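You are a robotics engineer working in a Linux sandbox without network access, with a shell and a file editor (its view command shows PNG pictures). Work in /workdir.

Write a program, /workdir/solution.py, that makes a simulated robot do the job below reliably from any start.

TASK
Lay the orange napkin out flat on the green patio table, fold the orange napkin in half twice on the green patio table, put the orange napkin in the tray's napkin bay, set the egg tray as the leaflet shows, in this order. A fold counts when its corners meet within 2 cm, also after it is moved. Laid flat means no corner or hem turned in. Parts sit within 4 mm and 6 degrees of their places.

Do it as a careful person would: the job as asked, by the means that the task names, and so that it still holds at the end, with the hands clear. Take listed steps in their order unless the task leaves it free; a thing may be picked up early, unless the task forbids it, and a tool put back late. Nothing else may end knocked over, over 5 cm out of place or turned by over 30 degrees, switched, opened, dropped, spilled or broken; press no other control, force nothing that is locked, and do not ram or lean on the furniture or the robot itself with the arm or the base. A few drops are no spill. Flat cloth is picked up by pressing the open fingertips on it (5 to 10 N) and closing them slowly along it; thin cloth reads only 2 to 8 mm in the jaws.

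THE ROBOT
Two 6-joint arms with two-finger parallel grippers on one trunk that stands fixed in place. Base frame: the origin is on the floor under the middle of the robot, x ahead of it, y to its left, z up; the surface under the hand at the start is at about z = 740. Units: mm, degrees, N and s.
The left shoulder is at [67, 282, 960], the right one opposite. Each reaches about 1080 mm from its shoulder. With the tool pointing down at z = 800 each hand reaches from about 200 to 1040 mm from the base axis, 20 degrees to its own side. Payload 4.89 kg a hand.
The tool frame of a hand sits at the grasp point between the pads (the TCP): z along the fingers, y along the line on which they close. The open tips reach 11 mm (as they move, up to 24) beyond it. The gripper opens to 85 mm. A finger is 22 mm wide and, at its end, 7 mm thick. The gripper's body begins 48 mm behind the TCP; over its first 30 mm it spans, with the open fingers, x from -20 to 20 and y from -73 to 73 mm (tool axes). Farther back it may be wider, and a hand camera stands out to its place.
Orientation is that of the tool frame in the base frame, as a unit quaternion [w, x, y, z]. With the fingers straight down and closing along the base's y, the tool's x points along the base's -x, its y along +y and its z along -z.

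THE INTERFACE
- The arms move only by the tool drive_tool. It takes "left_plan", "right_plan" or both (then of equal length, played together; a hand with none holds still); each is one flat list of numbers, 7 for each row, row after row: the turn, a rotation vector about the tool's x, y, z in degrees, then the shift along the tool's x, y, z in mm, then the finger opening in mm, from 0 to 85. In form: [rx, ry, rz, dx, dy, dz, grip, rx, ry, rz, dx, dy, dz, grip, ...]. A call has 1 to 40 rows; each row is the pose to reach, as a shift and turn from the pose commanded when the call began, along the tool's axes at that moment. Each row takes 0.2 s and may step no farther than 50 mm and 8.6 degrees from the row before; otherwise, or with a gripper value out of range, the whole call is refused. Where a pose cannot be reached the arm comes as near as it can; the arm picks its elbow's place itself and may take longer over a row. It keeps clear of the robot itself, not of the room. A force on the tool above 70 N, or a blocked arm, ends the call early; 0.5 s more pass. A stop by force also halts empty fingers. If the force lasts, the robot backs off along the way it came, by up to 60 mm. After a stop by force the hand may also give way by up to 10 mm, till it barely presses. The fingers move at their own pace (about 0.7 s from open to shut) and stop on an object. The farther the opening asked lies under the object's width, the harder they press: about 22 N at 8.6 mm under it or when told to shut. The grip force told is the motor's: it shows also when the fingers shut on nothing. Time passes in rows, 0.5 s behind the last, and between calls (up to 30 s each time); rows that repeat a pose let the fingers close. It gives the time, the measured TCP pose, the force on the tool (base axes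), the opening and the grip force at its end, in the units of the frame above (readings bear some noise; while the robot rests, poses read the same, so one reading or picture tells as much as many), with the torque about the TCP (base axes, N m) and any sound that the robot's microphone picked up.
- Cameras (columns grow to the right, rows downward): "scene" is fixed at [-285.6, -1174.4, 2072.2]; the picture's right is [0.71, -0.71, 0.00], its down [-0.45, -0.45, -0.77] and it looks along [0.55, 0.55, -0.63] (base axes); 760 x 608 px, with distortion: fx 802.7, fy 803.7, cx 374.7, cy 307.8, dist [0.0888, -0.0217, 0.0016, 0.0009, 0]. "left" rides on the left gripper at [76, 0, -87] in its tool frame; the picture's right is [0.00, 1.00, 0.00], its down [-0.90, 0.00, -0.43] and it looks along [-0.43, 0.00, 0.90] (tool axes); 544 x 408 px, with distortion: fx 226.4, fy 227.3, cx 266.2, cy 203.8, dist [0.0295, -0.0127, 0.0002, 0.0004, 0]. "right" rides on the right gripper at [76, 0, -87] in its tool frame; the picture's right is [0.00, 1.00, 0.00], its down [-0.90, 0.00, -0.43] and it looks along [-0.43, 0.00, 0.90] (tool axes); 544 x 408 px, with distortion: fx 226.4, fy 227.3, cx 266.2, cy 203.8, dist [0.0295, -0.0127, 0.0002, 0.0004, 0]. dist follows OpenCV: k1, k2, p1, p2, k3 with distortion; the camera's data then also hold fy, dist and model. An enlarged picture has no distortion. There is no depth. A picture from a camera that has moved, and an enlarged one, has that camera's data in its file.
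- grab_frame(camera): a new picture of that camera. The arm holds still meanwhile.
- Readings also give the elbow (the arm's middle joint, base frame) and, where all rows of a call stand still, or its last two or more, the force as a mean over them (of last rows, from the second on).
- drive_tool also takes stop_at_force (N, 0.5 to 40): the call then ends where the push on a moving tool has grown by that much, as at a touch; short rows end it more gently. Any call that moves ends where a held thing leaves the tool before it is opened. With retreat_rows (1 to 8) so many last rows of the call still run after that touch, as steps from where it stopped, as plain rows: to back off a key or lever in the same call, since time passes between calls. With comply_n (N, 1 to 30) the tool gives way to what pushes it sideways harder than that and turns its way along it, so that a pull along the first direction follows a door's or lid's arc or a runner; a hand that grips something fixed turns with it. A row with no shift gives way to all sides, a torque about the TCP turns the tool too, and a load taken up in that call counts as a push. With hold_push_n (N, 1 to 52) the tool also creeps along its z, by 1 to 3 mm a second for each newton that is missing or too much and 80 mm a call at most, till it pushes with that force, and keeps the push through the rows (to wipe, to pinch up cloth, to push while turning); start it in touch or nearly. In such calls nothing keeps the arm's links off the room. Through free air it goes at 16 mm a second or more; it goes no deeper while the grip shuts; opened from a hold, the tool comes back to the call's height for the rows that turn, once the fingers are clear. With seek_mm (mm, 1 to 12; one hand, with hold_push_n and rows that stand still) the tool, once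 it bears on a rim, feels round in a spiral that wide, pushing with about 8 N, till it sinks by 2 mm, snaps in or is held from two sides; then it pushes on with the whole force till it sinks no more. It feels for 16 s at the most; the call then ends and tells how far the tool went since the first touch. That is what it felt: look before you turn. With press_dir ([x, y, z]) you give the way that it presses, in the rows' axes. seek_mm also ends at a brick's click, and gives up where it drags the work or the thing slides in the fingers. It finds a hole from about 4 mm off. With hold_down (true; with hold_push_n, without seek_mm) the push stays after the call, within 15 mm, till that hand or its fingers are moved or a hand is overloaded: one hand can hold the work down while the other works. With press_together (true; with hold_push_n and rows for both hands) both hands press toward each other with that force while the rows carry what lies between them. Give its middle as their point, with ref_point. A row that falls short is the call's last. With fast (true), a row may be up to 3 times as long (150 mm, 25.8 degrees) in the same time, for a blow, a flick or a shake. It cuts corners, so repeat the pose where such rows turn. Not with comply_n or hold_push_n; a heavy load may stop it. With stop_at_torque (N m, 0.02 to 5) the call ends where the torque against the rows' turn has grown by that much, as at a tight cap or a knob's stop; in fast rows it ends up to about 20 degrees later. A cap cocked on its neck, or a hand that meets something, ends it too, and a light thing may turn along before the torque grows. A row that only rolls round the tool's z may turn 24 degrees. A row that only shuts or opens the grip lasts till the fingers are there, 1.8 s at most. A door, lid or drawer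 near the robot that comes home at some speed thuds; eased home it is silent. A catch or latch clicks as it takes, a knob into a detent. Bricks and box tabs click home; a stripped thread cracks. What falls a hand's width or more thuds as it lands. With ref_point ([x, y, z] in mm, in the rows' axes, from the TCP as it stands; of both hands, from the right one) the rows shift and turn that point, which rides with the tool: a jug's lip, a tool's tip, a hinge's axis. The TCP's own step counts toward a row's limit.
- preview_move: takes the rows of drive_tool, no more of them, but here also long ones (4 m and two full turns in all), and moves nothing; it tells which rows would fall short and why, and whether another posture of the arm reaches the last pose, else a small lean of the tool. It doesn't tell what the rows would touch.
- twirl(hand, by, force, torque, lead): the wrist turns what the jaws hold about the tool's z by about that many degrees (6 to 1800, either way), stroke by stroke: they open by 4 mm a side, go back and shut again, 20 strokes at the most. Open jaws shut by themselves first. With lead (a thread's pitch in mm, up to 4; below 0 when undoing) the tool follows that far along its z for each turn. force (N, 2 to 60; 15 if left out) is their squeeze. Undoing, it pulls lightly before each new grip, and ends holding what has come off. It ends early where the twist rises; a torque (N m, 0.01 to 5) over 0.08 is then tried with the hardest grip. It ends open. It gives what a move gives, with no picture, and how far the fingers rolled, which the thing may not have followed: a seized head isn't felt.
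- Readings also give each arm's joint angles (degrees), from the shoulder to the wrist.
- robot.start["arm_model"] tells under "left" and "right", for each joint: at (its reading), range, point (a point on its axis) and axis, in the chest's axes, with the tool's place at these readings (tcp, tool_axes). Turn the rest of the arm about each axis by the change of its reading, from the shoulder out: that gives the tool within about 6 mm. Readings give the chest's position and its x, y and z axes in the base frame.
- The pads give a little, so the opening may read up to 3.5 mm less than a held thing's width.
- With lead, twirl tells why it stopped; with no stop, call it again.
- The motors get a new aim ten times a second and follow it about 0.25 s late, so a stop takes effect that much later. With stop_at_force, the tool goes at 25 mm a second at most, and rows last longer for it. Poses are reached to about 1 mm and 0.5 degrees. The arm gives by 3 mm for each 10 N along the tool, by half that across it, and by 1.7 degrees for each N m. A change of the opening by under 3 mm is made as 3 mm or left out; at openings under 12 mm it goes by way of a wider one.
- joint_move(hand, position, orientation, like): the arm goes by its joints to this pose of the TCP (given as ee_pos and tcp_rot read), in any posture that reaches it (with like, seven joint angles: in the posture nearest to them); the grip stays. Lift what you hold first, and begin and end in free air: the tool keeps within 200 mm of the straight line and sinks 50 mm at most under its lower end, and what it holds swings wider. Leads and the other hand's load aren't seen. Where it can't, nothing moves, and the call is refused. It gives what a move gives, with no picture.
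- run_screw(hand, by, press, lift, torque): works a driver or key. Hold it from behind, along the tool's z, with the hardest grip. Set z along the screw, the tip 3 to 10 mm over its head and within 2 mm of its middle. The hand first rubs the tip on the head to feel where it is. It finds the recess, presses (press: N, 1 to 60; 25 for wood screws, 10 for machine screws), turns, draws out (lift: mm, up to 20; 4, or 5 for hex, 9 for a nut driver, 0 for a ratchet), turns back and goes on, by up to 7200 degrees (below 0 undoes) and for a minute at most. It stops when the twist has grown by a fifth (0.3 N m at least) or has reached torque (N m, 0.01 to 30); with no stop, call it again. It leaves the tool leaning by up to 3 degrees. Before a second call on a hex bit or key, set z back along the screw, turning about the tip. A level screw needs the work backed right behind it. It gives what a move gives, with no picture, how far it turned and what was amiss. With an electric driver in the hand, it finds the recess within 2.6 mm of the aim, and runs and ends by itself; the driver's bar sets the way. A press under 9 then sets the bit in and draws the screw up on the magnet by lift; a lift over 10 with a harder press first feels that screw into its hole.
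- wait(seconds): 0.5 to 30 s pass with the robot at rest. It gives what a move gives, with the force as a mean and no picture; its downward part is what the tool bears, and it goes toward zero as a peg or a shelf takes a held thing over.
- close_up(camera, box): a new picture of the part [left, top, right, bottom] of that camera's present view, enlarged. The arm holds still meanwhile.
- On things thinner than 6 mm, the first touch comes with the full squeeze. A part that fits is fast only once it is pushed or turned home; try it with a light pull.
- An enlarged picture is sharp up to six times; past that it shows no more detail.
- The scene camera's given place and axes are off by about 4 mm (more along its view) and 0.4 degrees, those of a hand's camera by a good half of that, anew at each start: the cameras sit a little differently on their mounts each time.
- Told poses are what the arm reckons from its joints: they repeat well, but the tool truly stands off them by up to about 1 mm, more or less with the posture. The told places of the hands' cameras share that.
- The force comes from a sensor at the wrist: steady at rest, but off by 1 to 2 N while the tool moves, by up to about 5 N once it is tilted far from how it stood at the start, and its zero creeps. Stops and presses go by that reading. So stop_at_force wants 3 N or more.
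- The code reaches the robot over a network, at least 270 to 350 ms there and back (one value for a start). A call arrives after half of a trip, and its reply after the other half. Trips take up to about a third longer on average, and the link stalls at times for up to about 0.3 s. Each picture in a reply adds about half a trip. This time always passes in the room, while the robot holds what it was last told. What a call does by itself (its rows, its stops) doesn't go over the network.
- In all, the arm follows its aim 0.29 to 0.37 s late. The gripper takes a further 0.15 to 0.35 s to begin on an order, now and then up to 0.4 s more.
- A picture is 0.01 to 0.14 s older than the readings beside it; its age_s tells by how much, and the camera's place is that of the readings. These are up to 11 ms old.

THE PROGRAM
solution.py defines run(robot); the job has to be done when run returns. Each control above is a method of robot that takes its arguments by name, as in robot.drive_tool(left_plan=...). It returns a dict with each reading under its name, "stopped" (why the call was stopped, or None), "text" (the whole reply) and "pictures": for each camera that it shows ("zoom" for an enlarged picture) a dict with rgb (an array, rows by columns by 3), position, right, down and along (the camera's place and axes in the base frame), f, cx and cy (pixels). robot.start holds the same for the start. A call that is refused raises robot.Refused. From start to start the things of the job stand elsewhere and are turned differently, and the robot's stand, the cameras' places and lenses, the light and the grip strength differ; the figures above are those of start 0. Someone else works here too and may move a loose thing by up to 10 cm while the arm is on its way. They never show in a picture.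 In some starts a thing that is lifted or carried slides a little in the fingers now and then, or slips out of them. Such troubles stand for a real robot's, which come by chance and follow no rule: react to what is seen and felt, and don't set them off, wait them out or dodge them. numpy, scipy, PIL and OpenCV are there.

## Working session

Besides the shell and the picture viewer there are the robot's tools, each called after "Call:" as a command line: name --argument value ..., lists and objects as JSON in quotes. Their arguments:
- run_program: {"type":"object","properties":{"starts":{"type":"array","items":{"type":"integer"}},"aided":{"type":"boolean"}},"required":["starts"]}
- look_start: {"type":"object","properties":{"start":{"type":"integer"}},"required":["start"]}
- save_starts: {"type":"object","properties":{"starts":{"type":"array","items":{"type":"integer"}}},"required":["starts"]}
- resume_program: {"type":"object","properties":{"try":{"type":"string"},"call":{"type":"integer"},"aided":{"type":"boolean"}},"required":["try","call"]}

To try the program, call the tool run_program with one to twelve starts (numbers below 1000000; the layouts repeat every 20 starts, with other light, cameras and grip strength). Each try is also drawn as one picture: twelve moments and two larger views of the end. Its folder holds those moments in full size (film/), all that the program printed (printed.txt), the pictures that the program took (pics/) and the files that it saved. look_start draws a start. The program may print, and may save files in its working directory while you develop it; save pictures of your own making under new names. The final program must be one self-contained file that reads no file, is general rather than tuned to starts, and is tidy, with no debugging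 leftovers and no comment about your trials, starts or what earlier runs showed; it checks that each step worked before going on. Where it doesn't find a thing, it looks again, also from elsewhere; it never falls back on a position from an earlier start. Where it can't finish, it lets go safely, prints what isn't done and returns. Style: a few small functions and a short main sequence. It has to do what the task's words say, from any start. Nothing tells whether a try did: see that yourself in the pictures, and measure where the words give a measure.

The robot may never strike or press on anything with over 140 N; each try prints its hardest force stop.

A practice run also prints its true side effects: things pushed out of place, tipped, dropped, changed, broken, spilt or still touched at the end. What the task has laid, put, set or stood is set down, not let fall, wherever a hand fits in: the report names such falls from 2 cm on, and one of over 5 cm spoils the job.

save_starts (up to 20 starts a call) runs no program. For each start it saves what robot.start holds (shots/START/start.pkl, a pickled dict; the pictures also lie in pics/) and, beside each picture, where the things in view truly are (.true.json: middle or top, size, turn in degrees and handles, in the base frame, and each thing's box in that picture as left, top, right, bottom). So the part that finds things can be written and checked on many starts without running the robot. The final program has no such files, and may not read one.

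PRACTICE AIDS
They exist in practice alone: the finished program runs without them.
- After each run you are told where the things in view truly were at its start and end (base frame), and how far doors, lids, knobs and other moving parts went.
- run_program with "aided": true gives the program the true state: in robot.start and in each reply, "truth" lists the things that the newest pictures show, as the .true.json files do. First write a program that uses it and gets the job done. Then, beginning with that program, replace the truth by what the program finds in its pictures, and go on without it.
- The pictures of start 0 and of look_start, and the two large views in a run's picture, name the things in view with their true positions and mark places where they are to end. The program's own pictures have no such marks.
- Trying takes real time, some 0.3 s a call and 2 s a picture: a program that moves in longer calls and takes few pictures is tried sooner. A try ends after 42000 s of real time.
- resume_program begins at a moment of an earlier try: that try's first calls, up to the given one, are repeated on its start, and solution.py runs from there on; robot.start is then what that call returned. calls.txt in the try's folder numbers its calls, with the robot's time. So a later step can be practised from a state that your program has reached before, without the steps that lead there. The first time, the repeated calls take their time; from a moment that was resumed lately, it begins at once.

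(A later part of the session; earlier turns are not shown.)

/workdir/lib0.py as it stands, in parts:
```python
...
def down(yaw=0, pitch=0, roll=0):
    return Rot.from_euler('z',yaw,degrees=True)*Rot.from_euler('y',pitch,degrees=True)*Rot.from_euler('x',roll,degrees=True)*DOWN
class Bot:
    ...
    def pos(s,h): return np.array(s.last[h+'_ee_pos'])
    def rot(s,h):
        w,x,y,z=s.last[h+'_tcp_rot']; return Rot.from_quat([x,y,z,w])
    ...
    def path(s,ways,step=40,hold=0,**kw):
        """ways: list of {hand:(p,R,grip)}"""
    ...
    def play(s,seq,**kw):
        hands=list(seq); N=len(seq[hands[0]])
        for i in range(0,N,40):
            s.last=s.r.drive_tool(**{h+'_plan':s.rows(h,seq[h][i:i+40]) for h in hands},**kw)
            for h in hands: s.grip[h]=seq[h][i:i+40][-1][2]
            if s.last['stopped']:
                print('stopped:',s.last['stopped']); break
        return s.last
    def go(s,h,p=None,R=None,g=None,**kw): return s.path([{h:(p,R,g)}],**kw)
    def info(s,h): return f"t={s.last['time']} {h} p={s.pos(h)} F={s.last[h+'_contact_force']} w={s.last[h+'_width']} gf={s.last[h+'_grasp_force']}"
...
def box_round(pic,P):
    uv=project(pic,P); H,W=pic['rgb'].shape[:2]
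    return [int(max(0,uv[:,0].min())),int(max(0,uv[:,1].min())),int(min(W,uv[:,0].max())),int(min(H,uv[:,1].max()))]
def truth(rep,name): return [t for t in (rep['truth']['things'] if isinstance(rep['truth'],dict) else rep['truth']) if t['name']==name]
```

View /workdir/v/a.png

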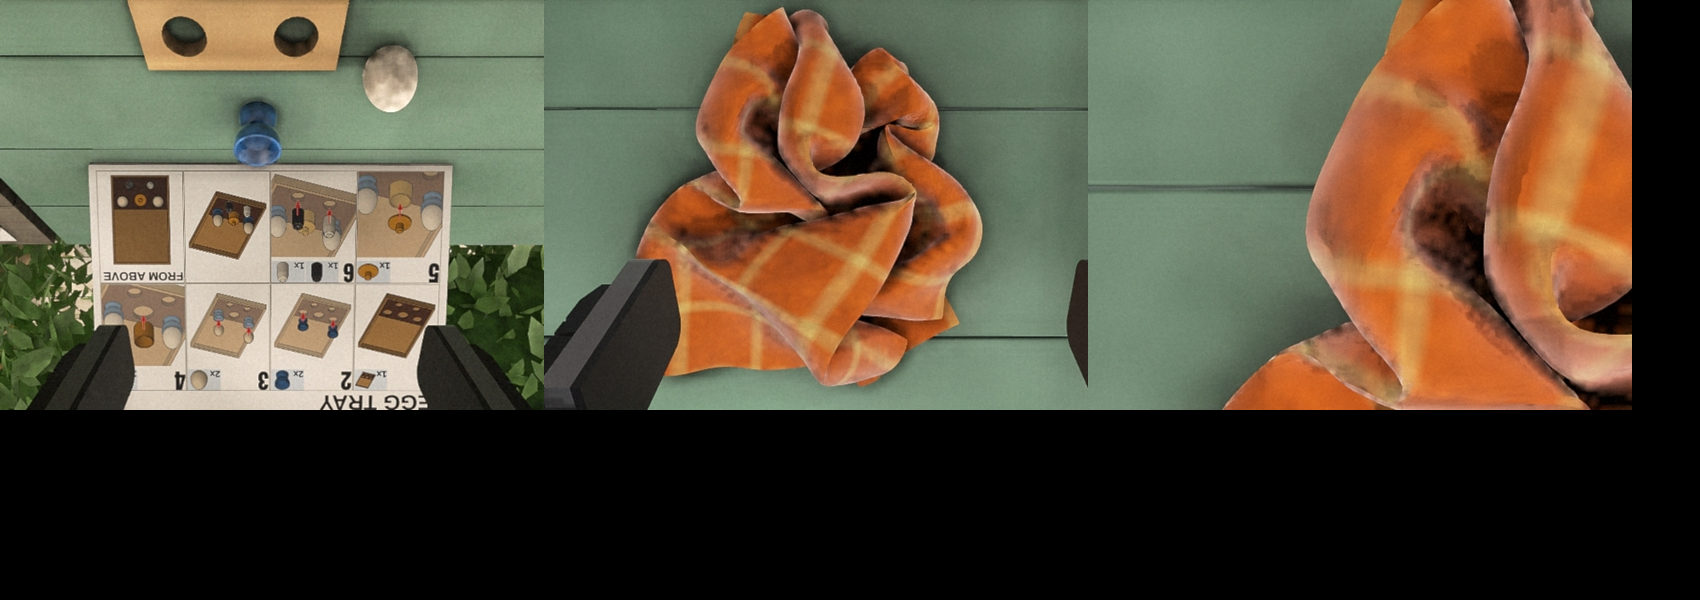

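```bash
cd /workdir; cat > e1.py <<'E'
def run(robot):
    t0=time.time()
    b=Bot(robot)
    T=np.array(truth(robot.start,'green patio table')[0]['top']); N=np.array(truth(robot.start,'orange napkin')[0]['centre'])
    r=b.path([{'right':([T[0]-130,T[1]-270,1020],down(0,-40),None)}])
    for box in ([168,152,272,216],[266,152,370,216],[168,212,272,280],[266,212,370,280]):
        r=robot.close_up(camera='right',box=box)
    print(time.time()-t0)
    r=b.go('left',[N[0],N[1],860],down(0),60)
    r=b.go('left',[N[0],N[1],765],down(0),60,stop_at_force=6); print(b.info('left'),time.time()-t0)
    r=b.go('left',None,None,0,hold=3); print(b.info('left'),time.time()-t0)
    r=b.go('left',[N[0],N[1],1120],step=30,hold=3); print(b.info('left'),time.time()-t0)
    r=robot.grab_frame(camera='scene'); print(truth(r,'orange napkin'))
    pic=r['pictures']['scene']
    robot.close_up(camera='scene',box=box_round(pic,[[N[0]+a,N[1]+c,z] for a in(-100,100) for c in (-100,100) for z in (740,1140)]))
    print(time.time()-t0)
E
cat lib0.py e1.py > solution.py
```

```text
(no output)
```

Call:
run_program --starts '[0]' --aided true

```text
start 0: the program ran to its end; ended at 25 s after 11 calls; force stops 0; side effects: wj eggs napkin is still touched; picture: runs/003_start0/film.png
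truly, at the start (base frame, mm): orange napkin middle [758.0, 88.0, 759.0], its own corners [[736.0, 119.0, 741.0], [662.0, 52.0, 741.0], [827.0, 41.0, 743.0], [822.0, 161.0, 741.0]], 24% lying open; green patio table top [830.0, 20.0, 740.0], turned -90.0 degrees; tray's napkin bay top [749.0, 358.0, 746.0], turned -90.0 degrees; egg cup middle [898.0, -261.0, 762.0], turned 42.0 degrees; boiled egg middle [829.0, -152.0, 768.0], turned 159.0 degrees; egg cup middle [566.0, -128.0, 762.0], turned 35.0 degrees; boiled egg middle [707.0, -256.0, 768.0], turned -109.0 degrees; salt pot middle [631.0, -278.0, 767.0], turned 36.0 degrees; pepper pot middle [705.0, -164.0, 767.0], turned -84.0 degrees; honey pot middle [526.0, -371.0, 762.0], turned -28.0 degrees; honey pot lid middle [703.0, -458.0, 756.0], turned -135.0 degrees; egg tray middle [688.0, 358.0, 753.0], turned -90.0 degrees
truly, at the end (base frame, mm): orange napkin middle [751.0, 89.0, 1074.0], its own corners [[680.0, 117.0, 1006.0], [701.0, 35.0, 1039.0], [807.0, 71.0, 994.0], [811.0, 103.0, 974.0]], 15% lying open; green patio table top [830.0, 20.0, 740.0], turned -90.0 degrees; tray's napkin bay top [749.0, 358.0, 746.0], turned -90.0 degrees; egg cup middle [898.0, -261.0, 762.0], turned 42.0 degrees; boiled egg middle [829.0, -152.0, 768.0], turned 159.0 degrees; egg cup middle [566.0, -128.0, 762.0], turned 35.0 degrees; boiled egg middle [707.0, -256.0, 768.0], turned -109.0 degrees; salt pot middle [631.0, -278.0, 767.0], turned 36.0 degrees; pepper pot middle [705.0, -164.0, 767.0], turned -84.0 degrees; honey pot middle [526.0, -371.0, 762.0], turned -28.0 degrees; honey pot lid middle [703.0, -458.0, 756.0], turned -135.0 degrees; leaflet middle [1067.0, -247.0, 873.0], turned -90.0 degrees
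9.761537790298462
t=12.9 left p=[757.2  86.7 764.6] F=[0.1, 0.6, 0.7] w=60.3 gf=0.2 37.08786416053772
t=19.5 left p=[758.5  86.5 768.1] F=[0.2, 1.4, 8.0] w=7.0 gf=10.1 104.78027391433716
t=23.5 left p=[ 757.9   90.4 1116.5] F=[0.0, 0.5, -0.4] w=5.2 gf=5.4 146.9721121788025
[{'name': 'orange napkin', 'centre': [751.0, 89.0, 1074.0], 'corners': [[834.0, 59.0, 1039.0], [789.0, 146.0, 1048.0], [662.0, 107.0, 1038.0], [701.0, 32.0, 1061.0]], 'top_z': 1127.0, 'own_corners': [[680.0, 117.0, 1006.0], [702.0, 35.0, 1039.0], [807.0, 71.0, 994.0], [811.0, 104.0, 974.0]], 'lies_open': 0.15}]
158.44035935401917
```

```bash
cd /workdir; cat > m.py <<'E'
#!/usr/bin/env python
"""montage: m.py out cols width files... (suffix @r rotates 180)"""
import sys
from PIL import Image, ImageDraw
out,cols,w=sys.argv[1],int(sys.argv[2]),int(sys.argv[3]); fs=sys.argv[4:]
ims=[]
for f in fs:
    r=f.endswith('@r'); f=f.replace('@r','')
    im=Image.open(f).convert('RGB')
    if r: im=im.rotate(180)
    im=im.resize((w,int(im.size[1]*w/im.size[0])),Image.LANCZOS); ImageDraw.Draw(im).text((3,3),'/'.join(f.split('/')[-3:]).replace('/pics','').replace('.png',''),fill='yellow',font_size=14,stroke_width=1,stroke_fill='black'); ims.append(im)
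h=max(i.size[1] for i in ims)
W=Image.new('RGB',(w*min(cols,len(ims)),h*((len(ims)+cols-1)//cols)))
for i,im in enumerate(ims): W.paste(im,((i%cols)*w,(i//cols)*h))
W.save(out)
E
chmod +x m.py; R=runs/003_start0/pics; ls $R; ./m.py v/a.png 3 544 $R/005_zoom.png@r $R/004_zoom.png@r $R/011_zoom.png $R/003_zoom.png@r $R/002_zoom.png@r $R/010_scene.png
```

```text
000_left.json
000_left.png
000_right.json
000_right.png
000_scene.json
000_scene.png
002_zoom.json
002_zoom.png
003_zoom.json
003_zoom.png
004_zoom.json
004_zoom.png
005_zoom.json
005_zoom.png
013_scene.json
013_scene.png
014_zoom.json
014_zoom.pngTraceback (most recent call last):
  File "/workdir/./m.py", line 9, in <module>
    im=Image.open(f).convert('RGB')
       ~~~~~~~~~~^^^
    fp = builtins.open(filename, "rb")
FileNotFoundError: [Errno 2] No such file or directory: 'runs/003_start0/pics/011_zoom.png'
```

View /workdir/v/a.png

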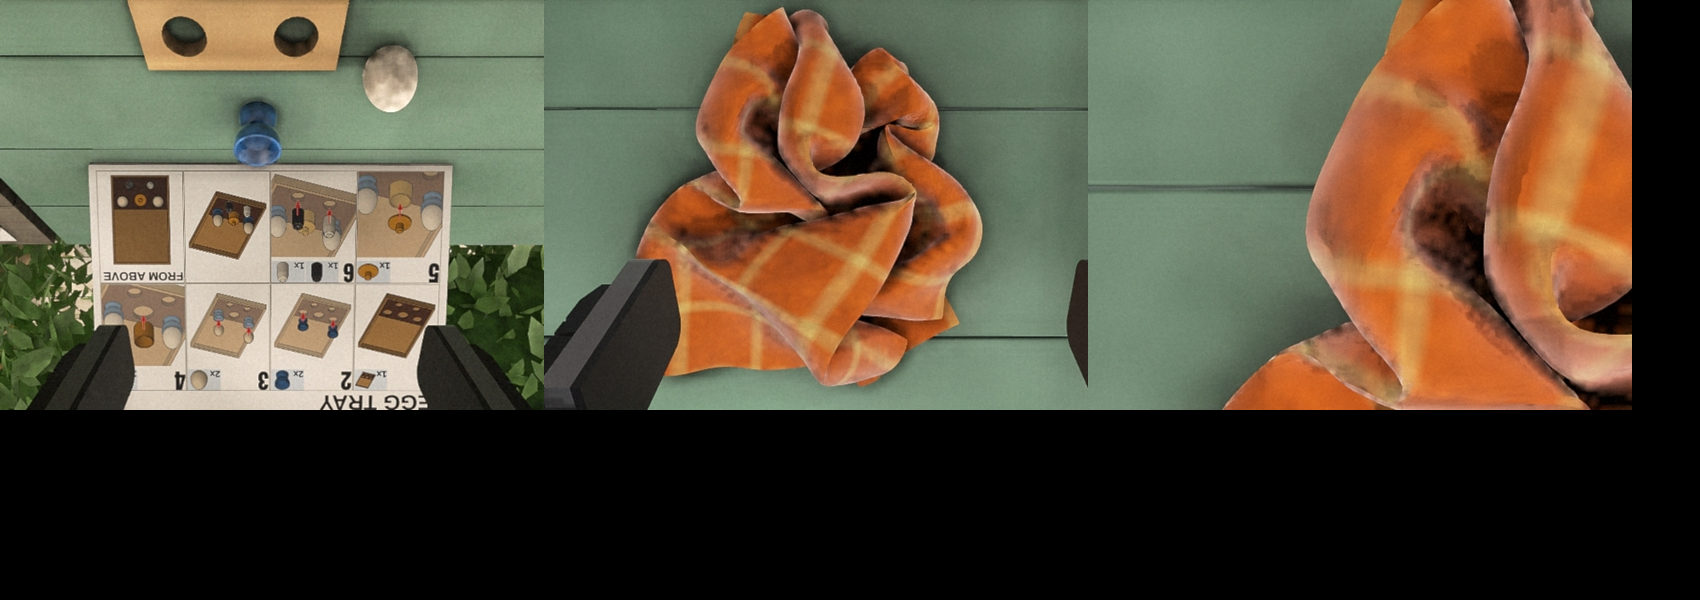

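```bash
cd /workdir; R=runs/003_start0/pics; cat runs/003_start0/calls.txt; ./m.py v/a.png 3 544 $R/005_zoom.png@r $R/004_zoom.png@r $R/014_zoom.png $R/003_zoom.png@r $R/002_zoom.png@r $R/013_scene.png
```

```text
1 1.8 s drive_tool
2 2.2 s close_up
3 2.6 s close_up
4 3.2 s close_up
5 3.7 s close_up
6 7.3 s drive_tool
7 12.9 s drive_tool
8 19.5 s drive_tool
9 23.5 s drive_tool
10 23.9 s grab_frame
11 24.4 s close_up
```

View /workdir/v/a.png

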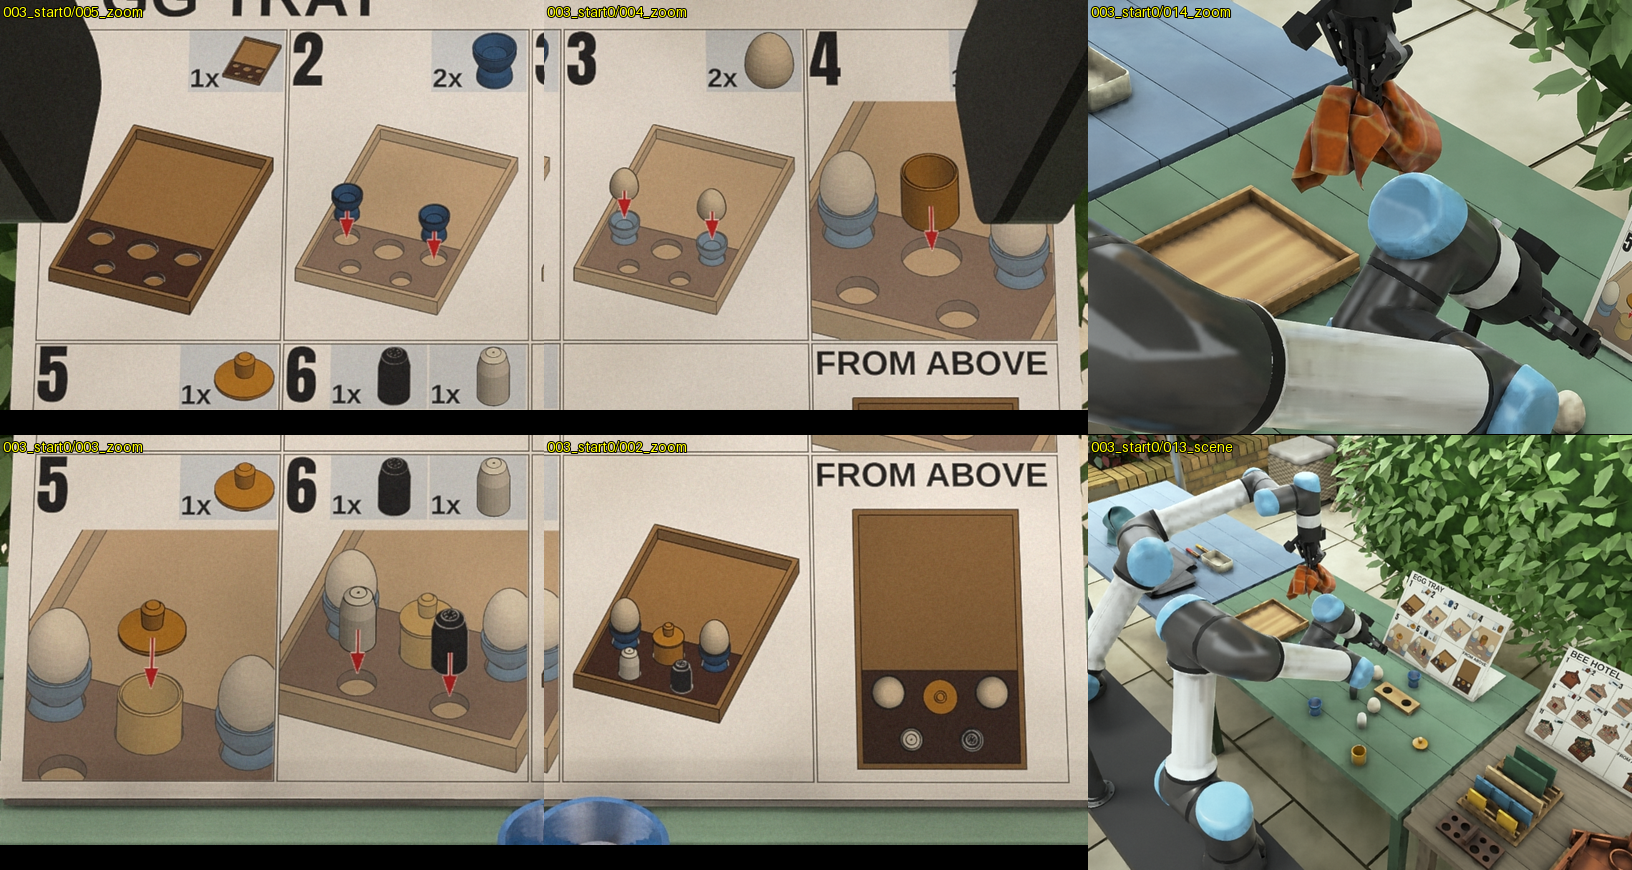

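```bash
cd /workdir
cat > e2.py <<'E'
def run(robot):
    t0=time.time()
    b=Bot(robot)
    T=np.array(truth(robot.start,'green patio table')[0]['top']); nap=truth(robot.start,'orange napkin')[0]; N=np.array(nap['centre'])
    C=np.array(nap['own_corners']); d=np.linalg.norm(C[:,:2]-N[:2],axis=1); c=C[np.argmax(d)]; u=(c-N)[:2]/d.max()
    yaw=(np.degrees(np.arctan2(u[1],u[0]))-90+90)%180-90
    p=c[:2]-u*8
    print(c,yaw,time.strftime('%H:%M:%S'))
    H=np.array([680,T[1]+90,1230])
    b.path([{'left':([*p,950],down(yaw),36),'right':([H[0]-20,H[1]-380,1000],down(90,-65),85)},{'left':([*p,790],None,None)}])
    robot.grab_frame(camera='left')
    b.go('left',[*p,760],step=5,stop_at_force=4); print(b.info('left'),time.time()-t0)
    b.go('left',None,None,0,hold=0,hold_push_n=7) if 0 else b.play({'left':[(b.pos('left'),b.rot('left'),g) for g in (30,24,18,12,6,0,0,0)]},hold_push_n=7); print(b.info('left'),time.time()-t0)
    robot.close_up(camera='left',box=[180,170,360,305])
    b.path([{'left':([*p,1000],None,None)},{'left':(H,down(0),None)}],step=45,hold=2); print(b.info('left'),time.time()-t0)
    for y in (0,45,90):
        if y: b.go('left',None,down(y),hold=2)
        r=robot.grab_frame(camera='right'); print(truth(r,'orange napkin'))
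    print(time.time()-t0,time.strftime('%H:%M:%S'))
E
cat lib0.py e2.py > solution.py
```

```text
(no output)
```

Call:
run_program --starts '[2,3,5,7]' --aided true

```text
start 2: the program ran to its end; ended at 23 s after 11 calls; force stops 0; side effects: wj eggs napkin is still touched; picture: runs/004_start2/film.png
truly, at the start (base frame, mm): orange napkin middle [588.0, 135.0, 758.0], its own corners [[568.0, 170.0, 741.0], [500.0, 118.0, 741.0], [657.0, 55.0, 741.0], [707.0, 146.0, 752.0]], 24% lying open; green patio table top [680.0, 120.0, 740.0], turned -90.0 degrees; tray's napkin bay top [599.0, 458.0, 746.0], turned -90.0 degrees; egg cup middle [692.0, -62.0, 762.0], turned 0.0 degrees; boiled egg middle [460.0, -30.0, 768.0], turned -3.0 degrees; egg cup middle [523.0, -249.0, 762.0], turned -174.0 degrees; boiled egg middle [536.0, -40.0, 768.0], turned -69.0 degrees; salt pot middle [367.0, -216.0, 767.0], turned -104.0 degrees; pepper pot middle [507.0, -184.0, 767.0], turned -33.0 degrees; honey pot middle [609.0, -350.0, 762.0], turned -89.0 degrees; honey pot lid middle [378.0, 26.0, 756.0], turned -165.0 degrees; leaflet middle [886.0, -191.0, 873.0], turned -94.0 degrees; egg tray middle [538.0, 458.0, 753.0], turned -90.0 degrees
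truly, at the end (base frame, mm): orange napkin middle [678.0, 202.0, 996.0], its own corners [[778.0, 177.0, 950.0], [609.0, 190.0, 796.0], [699.0, 261.0, 921.0], [680.0, 219.0, 1226.0]], 13% lying open; green patio table top [680.0, 120.0, 740.0], turned -90.0 degrees; tray's napkin bay top [599.0, 458.0, 746.0], turned -90.0 degrees; egg cup middle [692.0, -62.0, 762.0], turned 0.0 degrees; boiled egg middle [460.0, -30.0, 768.0], turned -3.0 degrees; egg cup middle [523.0, -249.0, 762.0], turned -174.0 degrees; boiled egg middle [536.0, -40.0, 768.0], turned -69.0 degrees; salt pot middle [367.0, -216.0, 767.0], turned -104.0 degrees; pepper pot middle [507.0, -184.0, 767.0], turned -33.0 degrees; honey pot middle [609.0, -350.0, 762.0], turned -89.0 degrees; honey pot lid middle [378.0, 26.0, 756.0], turned -165.0 degrees; leaflet middle [886.0, -191.0, 873.0], turned -94.0 degrees
[707. 146. 752.] -84.71875937155488 04:02:33
stopped: stopped in row 6 (left hand): the force on the tool changed by as much as was asked; the commanded pose now lies on the row's line, as far along as the tool got
t=7.3 left p=[698.9 145.4 765. ] F=[-0.3, -0.2, 1.9] w=35.9 gf=0.5 14.132965564727783
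t=10.5 left p=[699.4 145.1 765.8] F=[-1.7, 0.3, 6.9] w=1.6 gf=30.9 28.550586938858032
t=15.8 left p=[ 679.8  207.6 1227.3] F=[0.0, -0.5, -0.3] w=1.6 gf=31.2 64.37627649307251
[{'name': 'orange napkin', 'centre': [671.0, 212.0, 996.0], 'corners': [[727.0, 171.0, 956.0], [662.0, 283.0, 797.0], [627.0, 280.0, 833.0], [641.0, 113.0, 948.0]], 'top_z': 1226.0, 'own_corners': [[641.0, 113.0, 948.0], [662.0, 283.0, 797.0], [728.0, 177.0, 920.0], [690.0, 208.0, 1226.0]], 'lies_open': 0.14}]
[{'name': 'orange napkin', 'centre': [673.0, 204.0, 995.0], 'corners': [[744.0, 200.0, 956.0], [667.0, 262.0, 834.0], [595.0, 223.0, 831.0], [707.0, 102.0, 949.0]], 'top_z': 1226.0, 'own_corners': [[707.0, 102.0, 949.0], [620.0, 248.0, 795.0], [730.0, 227.0, 920.0], [687.0, 215.0, 1226.0]], 'lies_open': 0.14}]
[{'name': 'orange napkin', 'centre': [678.0, 201.0, 996.0], 'corners': [[774.0, 154.0, 950.0], [731.0, 248.0, 957.0], [631.0, 236.0, 835.0], [609.0, 158.0, 832.0]], 'top_z': 1226.0, 'own_corners': [[774.0, 154.0, 950.0], [608.0, 194.0, 796.0], [701.0, 256.0, 920.0], [680.0, 219.0, 1226.0]], 'lies_open': 0.14}]
115.55048704147339 04:04:29

start 3: the program ran to its end; ended at 24 s after 11 calls; force stops 0; side effects: wj eggs napkin is still touched; picture: runs/004_start3/film.png
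truly, at the start (base frame, mm): orange napkin middle [667.0, 27.0, 759.0], its own corners [[622.0, 51.0, 741.0], [599.0, -39.0, 741.0], [761.0, 25.0, 741.0], [708.0, 131.0, 741.0]], 25% lying open; green patio table top [780.0, 20.0, 740.0], turned -90.0 degrees; tray's napkin bay top [699.0, 358.0, 746.0], turned -90.0 degrees; egg cup middle [776.0, -159.0, 762.0], turned -156.0 degrees; boiled egg middle [587.0, -211.0, 768.0], turned -97.0 degrees; egg cup middle [736.0, -422.0, 762.0], turned -5.0 degrees; boiled egg middle [479.0, -39.0, 768.0], turned 51.0 degrees; salt pot middle [631.0, -318.0, 767.0], turned -140.0 degrees; pepper pot middle [666.0, -482.0, 767.0], turned 159.0 degrees; honey pot middle [549.0, -402.0, 762.0], turned -49.0 degrees; honey pot lid middle [701.0, -176.0, 756.0], turned 167.0 degrees; egg tray middle [638.0, 358.0, 753.0], turned -90.0 degrees; divider board middle [585.0, -713.0, 776.0], turned -90.0 degrees; leaflet middle [964.0, -219.0, 873.0], turned -92.0 degrees
truly, at the end (base frame, mm): orange napkin middle [680.0, 131.0, 996.0], its own corners [[735.0, 67.0, 923.0], [676.0, 140.0, 794.0], [663.0, 151.0, 945.0], [679.0, 112.0, 1202.0]], 13% lying open; green patio table top [780.0, 20.0, 740.0], turned -90.0 degrees; tray's napkin bay top [699.0, 358.0, 746.0], turned -90.0 degrees; egg cup middle [776.0, -159.0, 762.0], turned -156.0 degrees; boiled egg middle [587.0, -211.0, 768.0], turned -97.0 degrees; egg cup middle [736.0, -422.0, 762.0], turned -5.0 degrees; boiled egg middle [479.0, -39.0, 768.0], turned 51.0 degrees; salt pot middle [631.0, -318.0, 767.0], turned -140.0 degrees; pepper pot middle [666.0, -482.0, 767.0], turned 159.0 degrees; honey pot middle [549.0, -402.0, 762.0], turned -49.0 degrees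; leaflet middle [964.0, -219.0, 873.0], turned -92.0 degrees
[708. 131. 741.] -21.515884709495126 04:02:35
stopped: stopped in row 7 (left hand): the force on the tool changed by as much as was asked; the commanded pose now lies on the row's line, as far along as the tool got
t=7.7 left p=[705.  124.1 763.2] F=[-0.1, 0.0, 2.1] w=36.3 gf=0.4 15.816778898239136
t=11.8 left p=[705.8 123.5 764.3] F=[-0.4, -1.6, 6.5] w=1.6 gf=31.8 32.19049692153931
t=16.3 left p=[ 680.2  109.6 1225.8] F=[0.5, -0.1, 0.2] w=1.6 gf=31.4 52.00844883918762
[{'name': 'orange napkin', 'centre': [702.0, 108.0, 997.0], 'corners': [[758.0, 31.0, 929.0], [731.0, 163.0, 827.0], [646.0, 168.0, 882.0], [664.0, 45.0, 923.0]], 'top_z': 1215.0, 'own_corners': [[664.0, 45.0, 923.0], [723.0, 126.0, 795.0], [734.0, 116.0, 947.0], [682.0, 110.0, 1202.0]], 'lies_open': 0.13}]
[{'name': 'orange napkin', 'centre': [694.0, 121.0, 997.0], 'corners': [[780.0, 91.0, 922.0], [694.0, 173.0, 827.0], [616.0, 147.0, 883.0], [673.0, 39.0, 922.0]], 'top_z': 1215.0, 'own_corners': [[673.0, 39.0, 922.0], [700.0, 135.0, 796.0], [705.0, 149.0, 947.0], [681.0, 112.0, 1202.0]], 'lies_open': 0.13}]
[{'name': 'orange napkin', 'centre': [682.0, 130.0, 996.0], 'corners': [[749.0, 187.0, 907.0], [686.0, 197.0, 973.0], [615.0, 78.0, 883.0], [734.0, 53.0, 924.0]], 'top_z': 1215.0, 'own_corners': [[734.0, 53.0, 924.0], [688.0, 137.0, 794.0], [663.0, 142.0, 945.0], [679.0, 112.0, 1202.0]], 'lies_open': 0.13}]
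86.31613254547119 04:04:02

start 5: the program ran to its end; ended at 30 s after 11 calls; force stops 0; side effects: wj eggs napkin is still touched; picture: runs/004_start5/film.png
truly, at the start (base frame, mm): orange napkin middle [646.0, 4.0, 759.0], its own corners [[610.0, 32.0, 741.0], [562.0, -34.0, 741.0], [743.0, -58.0, 741.0], [708.0, 102.0, 741.0]], 26% lying open; green patio table top [780.0, 20.0, 740.0], turned -90.0 degrees; tray's napkin bay top [699.0, 358.0, 746.0], turned -90.0 degrees; egg cup middle [493.0, -505.0, 762.0], turned -146.0 degrees; boiled egg middle [604.0, -144.0, 768.0], turned -85.0 degrees; egg cup middle [577.0, -498.0, 762.0], turned 35.0 degrees; boiled egg middle [710.0, -453.0, 768.0], turned -175.0 degrees; salt pot middle [497.0, -66.0, 767.0], turned -170.0 degrees; pepper pot middle [824.0, -149.0, 767.0], turned -141.0 degrees; honey pot middle [628.0, -399.0, 762.0], turned 0.0 degrees; honey pot lid middle [620.0, -276.0, 756.0], turned -163.0 degrees; egg tray middle [638.0, 358.0, 753.0], turned -90.0 degrees; leaflet middle [978.0, -328.0, 873.0], turned -93.0 degrees
truly, at the end (base frame, mm): orange napkin middle [682.0, 112.0, 984.0], its own corners [[758.0, 111.0, 930.0], [642.0, 123.0, 778.0], [697.0, 72.0, 923.0], [680.0, 113.0, 1201.0]], 14% lying open; green patio table top [780.0, 20.0, 740.0], turned -90.0 degrees; tray's napkin bay top [699.0, 358.0, 746.0], turned -90.0 degrees; egg cup middle [493.0, -505.0, 762.0], turned -146.0 degrees; boiled egg middle [604.0, -144.0, 768.0], turned -85.0 degrees; egg cup middle [577.0, -498.0, 762.0], turned 35.0 degrees; boiled egg middle [710.0, -453.0, 768.0], turned -175.0 degrees; salt pot middle [497.0, -66.0, 767.0], turned -170.0 degrees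; pepper pot middle [824.0, -149.0, 767.0], turned -141.0 degrees; honey pot middle [628.0, -399.0, 762.0], turned 0.0 degrees; honey pot lid middle [620.0, -276.0, 756.0], turned -163.0 degrees; leaflet middle [978.0, -328.0, 873.0], turned -93.0 degrees
[708. 102. 741.] -32.31961650818018 04:02:33
stopped: stopped in row 7 (left hand): the force on the tool changed by as much as was asked; the commanded pose now lies on the row's line, as far along as the tool got
t=7.6 left p=[703.7  95.8 764.4] F=[0.5, -0.4, 1.5] w=36.4 gf=0.0 12.47266674041748
t=19.1 left p=[703.9  95.5 765.4] F=[-1.0, -0.4, 6.8] w=1.4 gf=15.3 68.00977659225464
t=23.4 left p=[ 679.7  108.2 1226.5] F=[-0.2, 0.1, -0.2] w=1.4 gf=15.4 99.39333772659302
[{'name': 'orange napkin', 'centre': [684.0, 104.0, 984.0], 'corners': [[722.0, 48.0, 934.0], [766.0, 128.0, 865.0], [632.0, 136.0, 821.0], [613.0, 52.0, 896.0]], 'top_z': 1210.0, 'own_corners': [[722.0, 48.0, 934.0], [678.0, 139.0, 778.0], [646.0, 72.0, 922.0], [684.0, 108.0, 1201.0]], 'lies_open': 0.13}]
[{'name': 'orange napkin', 'centre': [681.0, 109.0, 984.0], 'corners': [[742.0, 66.0, 930.0], [743.0, 173.0, 872.0], [628.0, 126.0, 840.0], [640.0, 26.0, 895.0]], 'top_z': 1210.0, 'own_corners': [[742.0, 66.0, 930.0], [653.0, 140.0, 778.0], [677.0, 61.0, 921.0], [683.0, 112.0, 1201.0]], 'lies_open': 0.15}]
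[{'name': 'orange napkin', 'centre': [682.0, 113.0, 984.0], 'corners': [[755.0, 123.0, 930.0], [678.0, 199.0, 866.0], [634.0, 73.0, 822.0], [707.0, 25.0, 894.0]], 'top_z': 1210.0, 'own_corners': [[755.0, 123.0, 930.0], [641.0, 119.0, 778.0], [709.0, 75.0, 923.0], [680.0, 113.0, 1201.0]], 'lies_open': 0.14}]
134.49642825126648 04:04:48

start 7: the program ran to its end; ended at 23 s after 11 calls; force stops 0; side effects: wj eggs napkin is still touched; picture: runs/004_start7/film.png
truly, at the start (base frame, mm): orange napkin middle [709.0, 138.0, 760.0], its own corners [[697.0, 175.0, 741.0], [626.0, 145.0, 741.0], [784.0, 44.0, 741.0], [802.0, 190.0, 750.0]], 23% lying open; green patio table top [780.0, 120.0, 740.0], turned -90.0 degrees; tray's napkin bay top [699.0, 458.0, 746.0], turned -90.0 degrees; egg cup middle [588.0, -198.0, 762.0], turned -80.0 degrees; boiled egg middle [645.0, -96.0, 760.0], turned -86.0 degrees; egg cup middle [624.0, -50.0, 762.0], turned -111.0 degrees; boiled egg middle [532.0, -69.0, 768.0], turned -165.0 degrees; salt pot middle [575.0, -269.0, 767.0], turned 108.0 degrees; pepper pot middle [503.0, -285.0, 767.0], turned -119.0 degrees; honey pot middle [632.0, -333.0, 762.0], turned -160.0 degrees; honey pot lid middle [767.0, -310.0, 756.0], turned 52.0 degrees; egg tray middle [638.0, 458.0, 753.0], turned -90.0 degrees; leaflet middle [957.0, -229.0, 873.0], turned -98.0 degrees; divider board middle [585.0, -613.0, 776.0], turned -90.0 degrees
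truly, at the end (base frame, mm): orange napkin middle [679.0, 212.0, 1014.0], its own corners [[646.0, 254.0, 826.0], [669.0, 178.0, 892.0], [729.0, 193.0, 1182.0], [665.0, 157.0, 988.0]], 11% lying open; green patio table top [780.0, 120.0, 740.0], turned -90.0 degrees; tray's napkin bay top [699.0, 458.0, 746.0], turned -90.0 degrees; egg cup middle [588.0, -198.0, 762.0], turned -80.0 degrees; boiled egg middle [645.0, -96.0, 760.0], turned -86.0 degrees; egg cup middle [624.0, -50.0, 762.0], turned -111.0 degrees; boiled egg middle [532.0, -69.0, 768.0], turned -165.0 degrees; salt pot middle [575.0, -269.0, 767.0], turned 108.0 degrees; pepper pot middle [503.0, -285.0, 767.0], turned -119.0 degrees; honey pot middle [632.0, -333.0, 762.0], turned -160.0 degrees; honey pot lid middle [767.0, -310.0, 756.0], turned 52.0 degrees; leaflet middle [957.0, -229.0, 873.0], turned -98.0 degrees
[784.  44. 741.] 38.58539819266028 04:02:35
stopped: stopped in row 7 (left hand): the force on the tool changed by as much as was asked; the commanded pose now lies on the row's line, as far along as the tool got
t=7.5 left p=[779.5  50.5 764.6] F=[-0.1, 0.1, 1.2] w=35.8 gf=0.3 12.546537637710571
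t=11.4 left p=[780.1  49.6 765.7] F=[1.1, 0.2, 6.7] w=1.6 gf=29.3 30.967142820358276
t=15.9 left p=[ 679.   210.8 1225.7] F=[-0.3, -0.3, -0.2] w=1.6 gf=30.2 53.32755398750305
[{'name': 'orange napkin', 'centre': [679.0, 214.0, 1014.0], 'corners': [[744.0, 183.0, 936.0], [683.0, 275.0, 887.0], [635.0, 243.0, 882.0], [657.0, 161.0, 1182.0]], 'top_z': 1211.0, 'own_corners': [[700.0, 262.0, 826.0], [648.0, 208.0, 891.0], [657.0, 161.0, 1182.0], [627.0, 221.0, 989.0]], 'lies_open': 0.1}]
[{'name': 'orange napkin', 'centre': [681.0, 213.0, 1014.0], 'corners': [[759.0, 208.0, 947.0], [652.0, 271.0, 846.0], [635.0, 184.0, 988.0], [698.0, 158.0, 1183.0]], 'top_z': 1211.0, 'own_corners': [[683.0, 265.0, 826.0], [654.0, 197.0, 892.0], [698.0, 158.0, 1183.0], [635.0, 184.0, 988.0]], 'lies_open': 0.1}]
[{'name': 'orange napkin', 'centre': [679.0, 212.0, 1014.0], 'corners': [[710.0, 167.0, 1142.0], [741.0, 261.0, 947.0], [618.0, 238.0, 846.0], [629.0, 189.0, 881.0]], 'top_z': 1211.0, 'own_corners': [[646.0, 254.0, 826.0], [669.0, 177.0, 892.0], [729.0, 192.0, 1182.0], [665.0, 157.0, 988.0]], 'lies_open': 0.11}]
85.54280972480774 04:04:01
```

```bash
cd /workdir
ls runs/004_start2/pics | grep png | tr '\n' ' '; F=""; for s in 2 3 5 7; do F="$F $(ls runs/004_start$s/pics/*.png | grep -v 000_ | tr '\n' ' ')"; done; ./m.py v/a.png 5 400 $F
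```

```text
000_left.png 000_right.png 000_scene.png 002_left.png 006_zoom.png 009_right.png 011_right.png 014_right.png 
```

View /workdir/v/a.png

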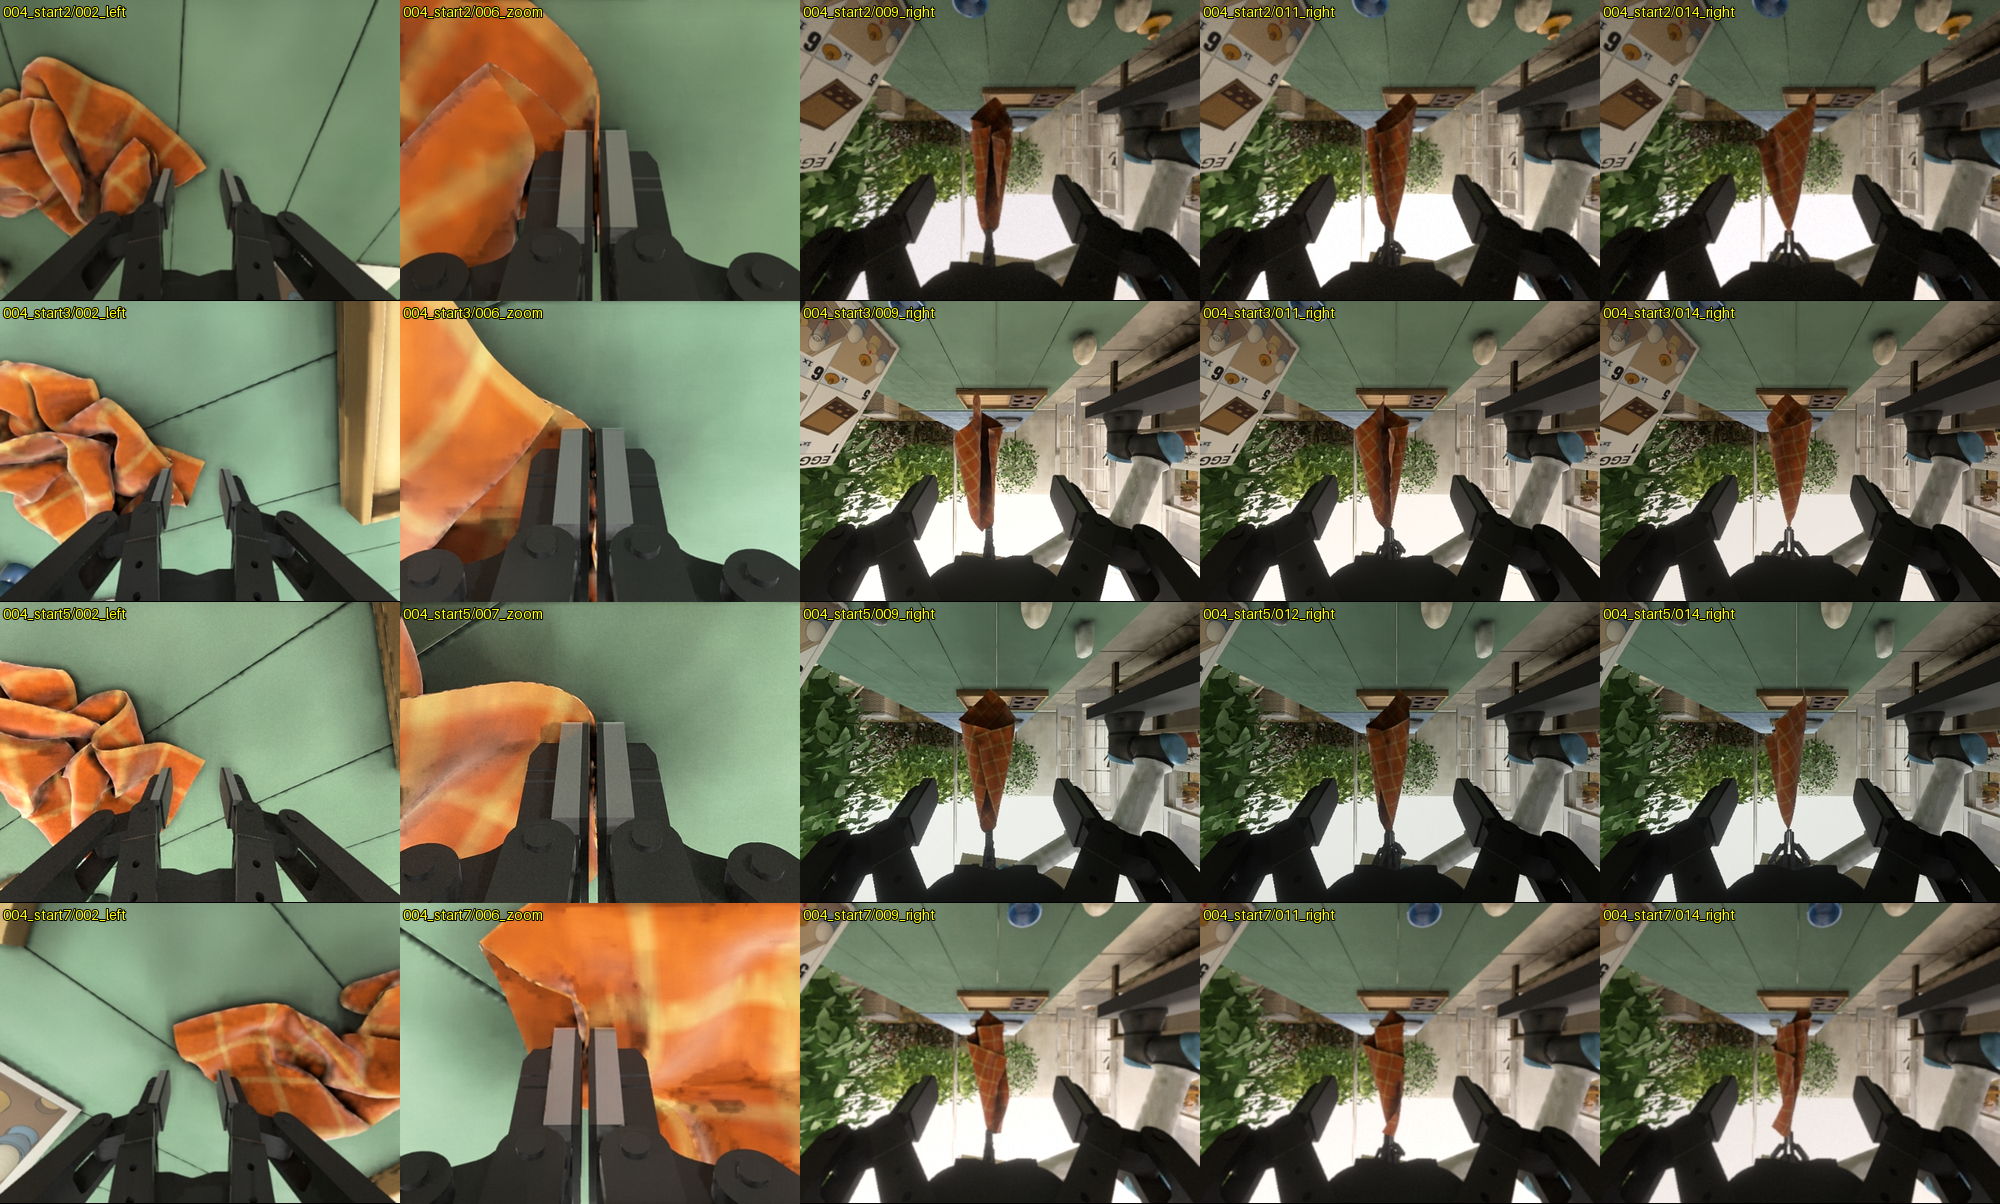

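```bash
cd /workdir; cat >> lib0.py <<'E'
LOG=open('log.txt','a')
def log(*a): print(*a,file=LOG,flush=True)
def unit(v): v=np.array(v,float); return v/np.linalg.norm(v)
def yaw_for(h,n):
    """yaw with closing axis along n, camera outward"""
    y=np.degrees(np.arctan2(n[1],n[0]))-90; pref=-60 if h=='left' else 60
    return (y-pref+90)%180-90+pref
def corners(b):
    r=b.r.grab_frame(camera='scene'); t=truth(r,'orange napkin')
    if not t: t=truth(b.r.grab_frame(camera='left'),'orange napkin')
    log('napkin',t[0]['own_corners'],t[0]['lies_open'],t[0]['top_z']); return np.array(t[0]['own_corners'])
def pinch(b,spots,w=36,push=7):
    """spots {hand:(xy,n)}"""
    b.path([{h:([*p,880],down(yaw_for(h,n)),w) for h,(p,n) in spots.items()},{h:([*p,776],None,None) for h,(p,n) in spots.items()}])
    for h,(p,n) in spots.items():
        b.go(h,[*p,758],step=5,stop_at_force=3.5)
        b.play({h:[(b.pos(h),b.rot(h),g) for g in (w*.8,w*.6,w*.4,w*.2,0,0)]},hold_push_n=push); log(b.info(h))
def lay(b,T,vc=45):
    L,R='left','right'
    d=np.linalg.norm(b.pos(L)-b.pos(R)); d=min(max(d,190),260)
    y=T[1]+vc; x0=T[0]-335
    b.path([{h:(b.pos(h)+[0,0,150],None,None) for h in (L,R)},{L:([x0+60,y+d/2,1110],down(-90),None),R:([x0+60,y-d/2,1110],down(90),None)}]); log(b.info(L),b.info(R))
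    b.path([{L:([x0+60,y+215,1110],None,None),R:([x0+60,y-215,1110],None,None)}],step=5,stop_at_force=3); log(b.info(L),b.info(R))
    d=np.linalg.norm(b.pos(L)-b.pos(R))-8; log('span',d); corners(b)
    W=lambda x,z,g=None:{L:([x,y+d/2,z],None,g),R:([x,y-d/2,z],None,g)}
    b.path([W(x0-10,1075),W(x0+270,790),W(x0+290,772)],step=25); log(b.info(L),b.info(R))
    b.path([W(x0+290,772,30),W(x0+320,780),W(x0+340,860)],step=30)
    return corners(b)
def overview(b,T):
    b.path([{'left':([T[0]-190,T[1]+90,1120],down(0,8),85),'right':([T[0]-190,T[1]-300,1120],down(0,8),85)}])
    pic=b.r.grab_frame(camera='left')['pictures']['left']
    b.r.close_up(camera='left',box=box_round(pic,[[T[0]+u,T[1]+v,740] for u in(-380,30) for v in(-200,260)]))
E
sed -i "s/print('stopped:',s.last\['stopped'\])/log('stopped:',s.last['stopped'][:90])/" lib0.py
cat > e3.py <<'E'
def run(robot):
    b=Bot(robot); L,R='left','right'
    T=np.array(truth(robot.start,'green patio table')[0]['top']); nap=truth(robot.start,'orange napkin')[0]; N=np.array(nap['centre'])
    overview(b,T); robot.grab_frame(camera='right')
    C=np.array(nap['own_corners']); d=np.linalg.norm(C[:,:2]-N[:2],axis=1)
    i=max(range(4),key=lambda i:min(d[i],d[(i+1)%4])); j=(i+1)%4
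    if C[i,1]<C[j,1]: i,j=j,i
    u=unit((C[i]-N)[:2]); pinch(b,{L:(C[i,:2]-8*u,u)})
    b.go(L,[C[j,0]*.5+C[i,0]*.5,min(C[j,1]+250,T[1]+260),820],down(-90))
    C=corners(b); u=unit((C[j]-C.mean(0))[:2]); pinch(b,{R:(C[j,:2]-8*u,u)})
    C=lay(b,T); overview(b,T)
    log(robot.start['time'],b.last['time'])
E
cat lib0.py e3.py > solution.py
```

```text
(no output)
```

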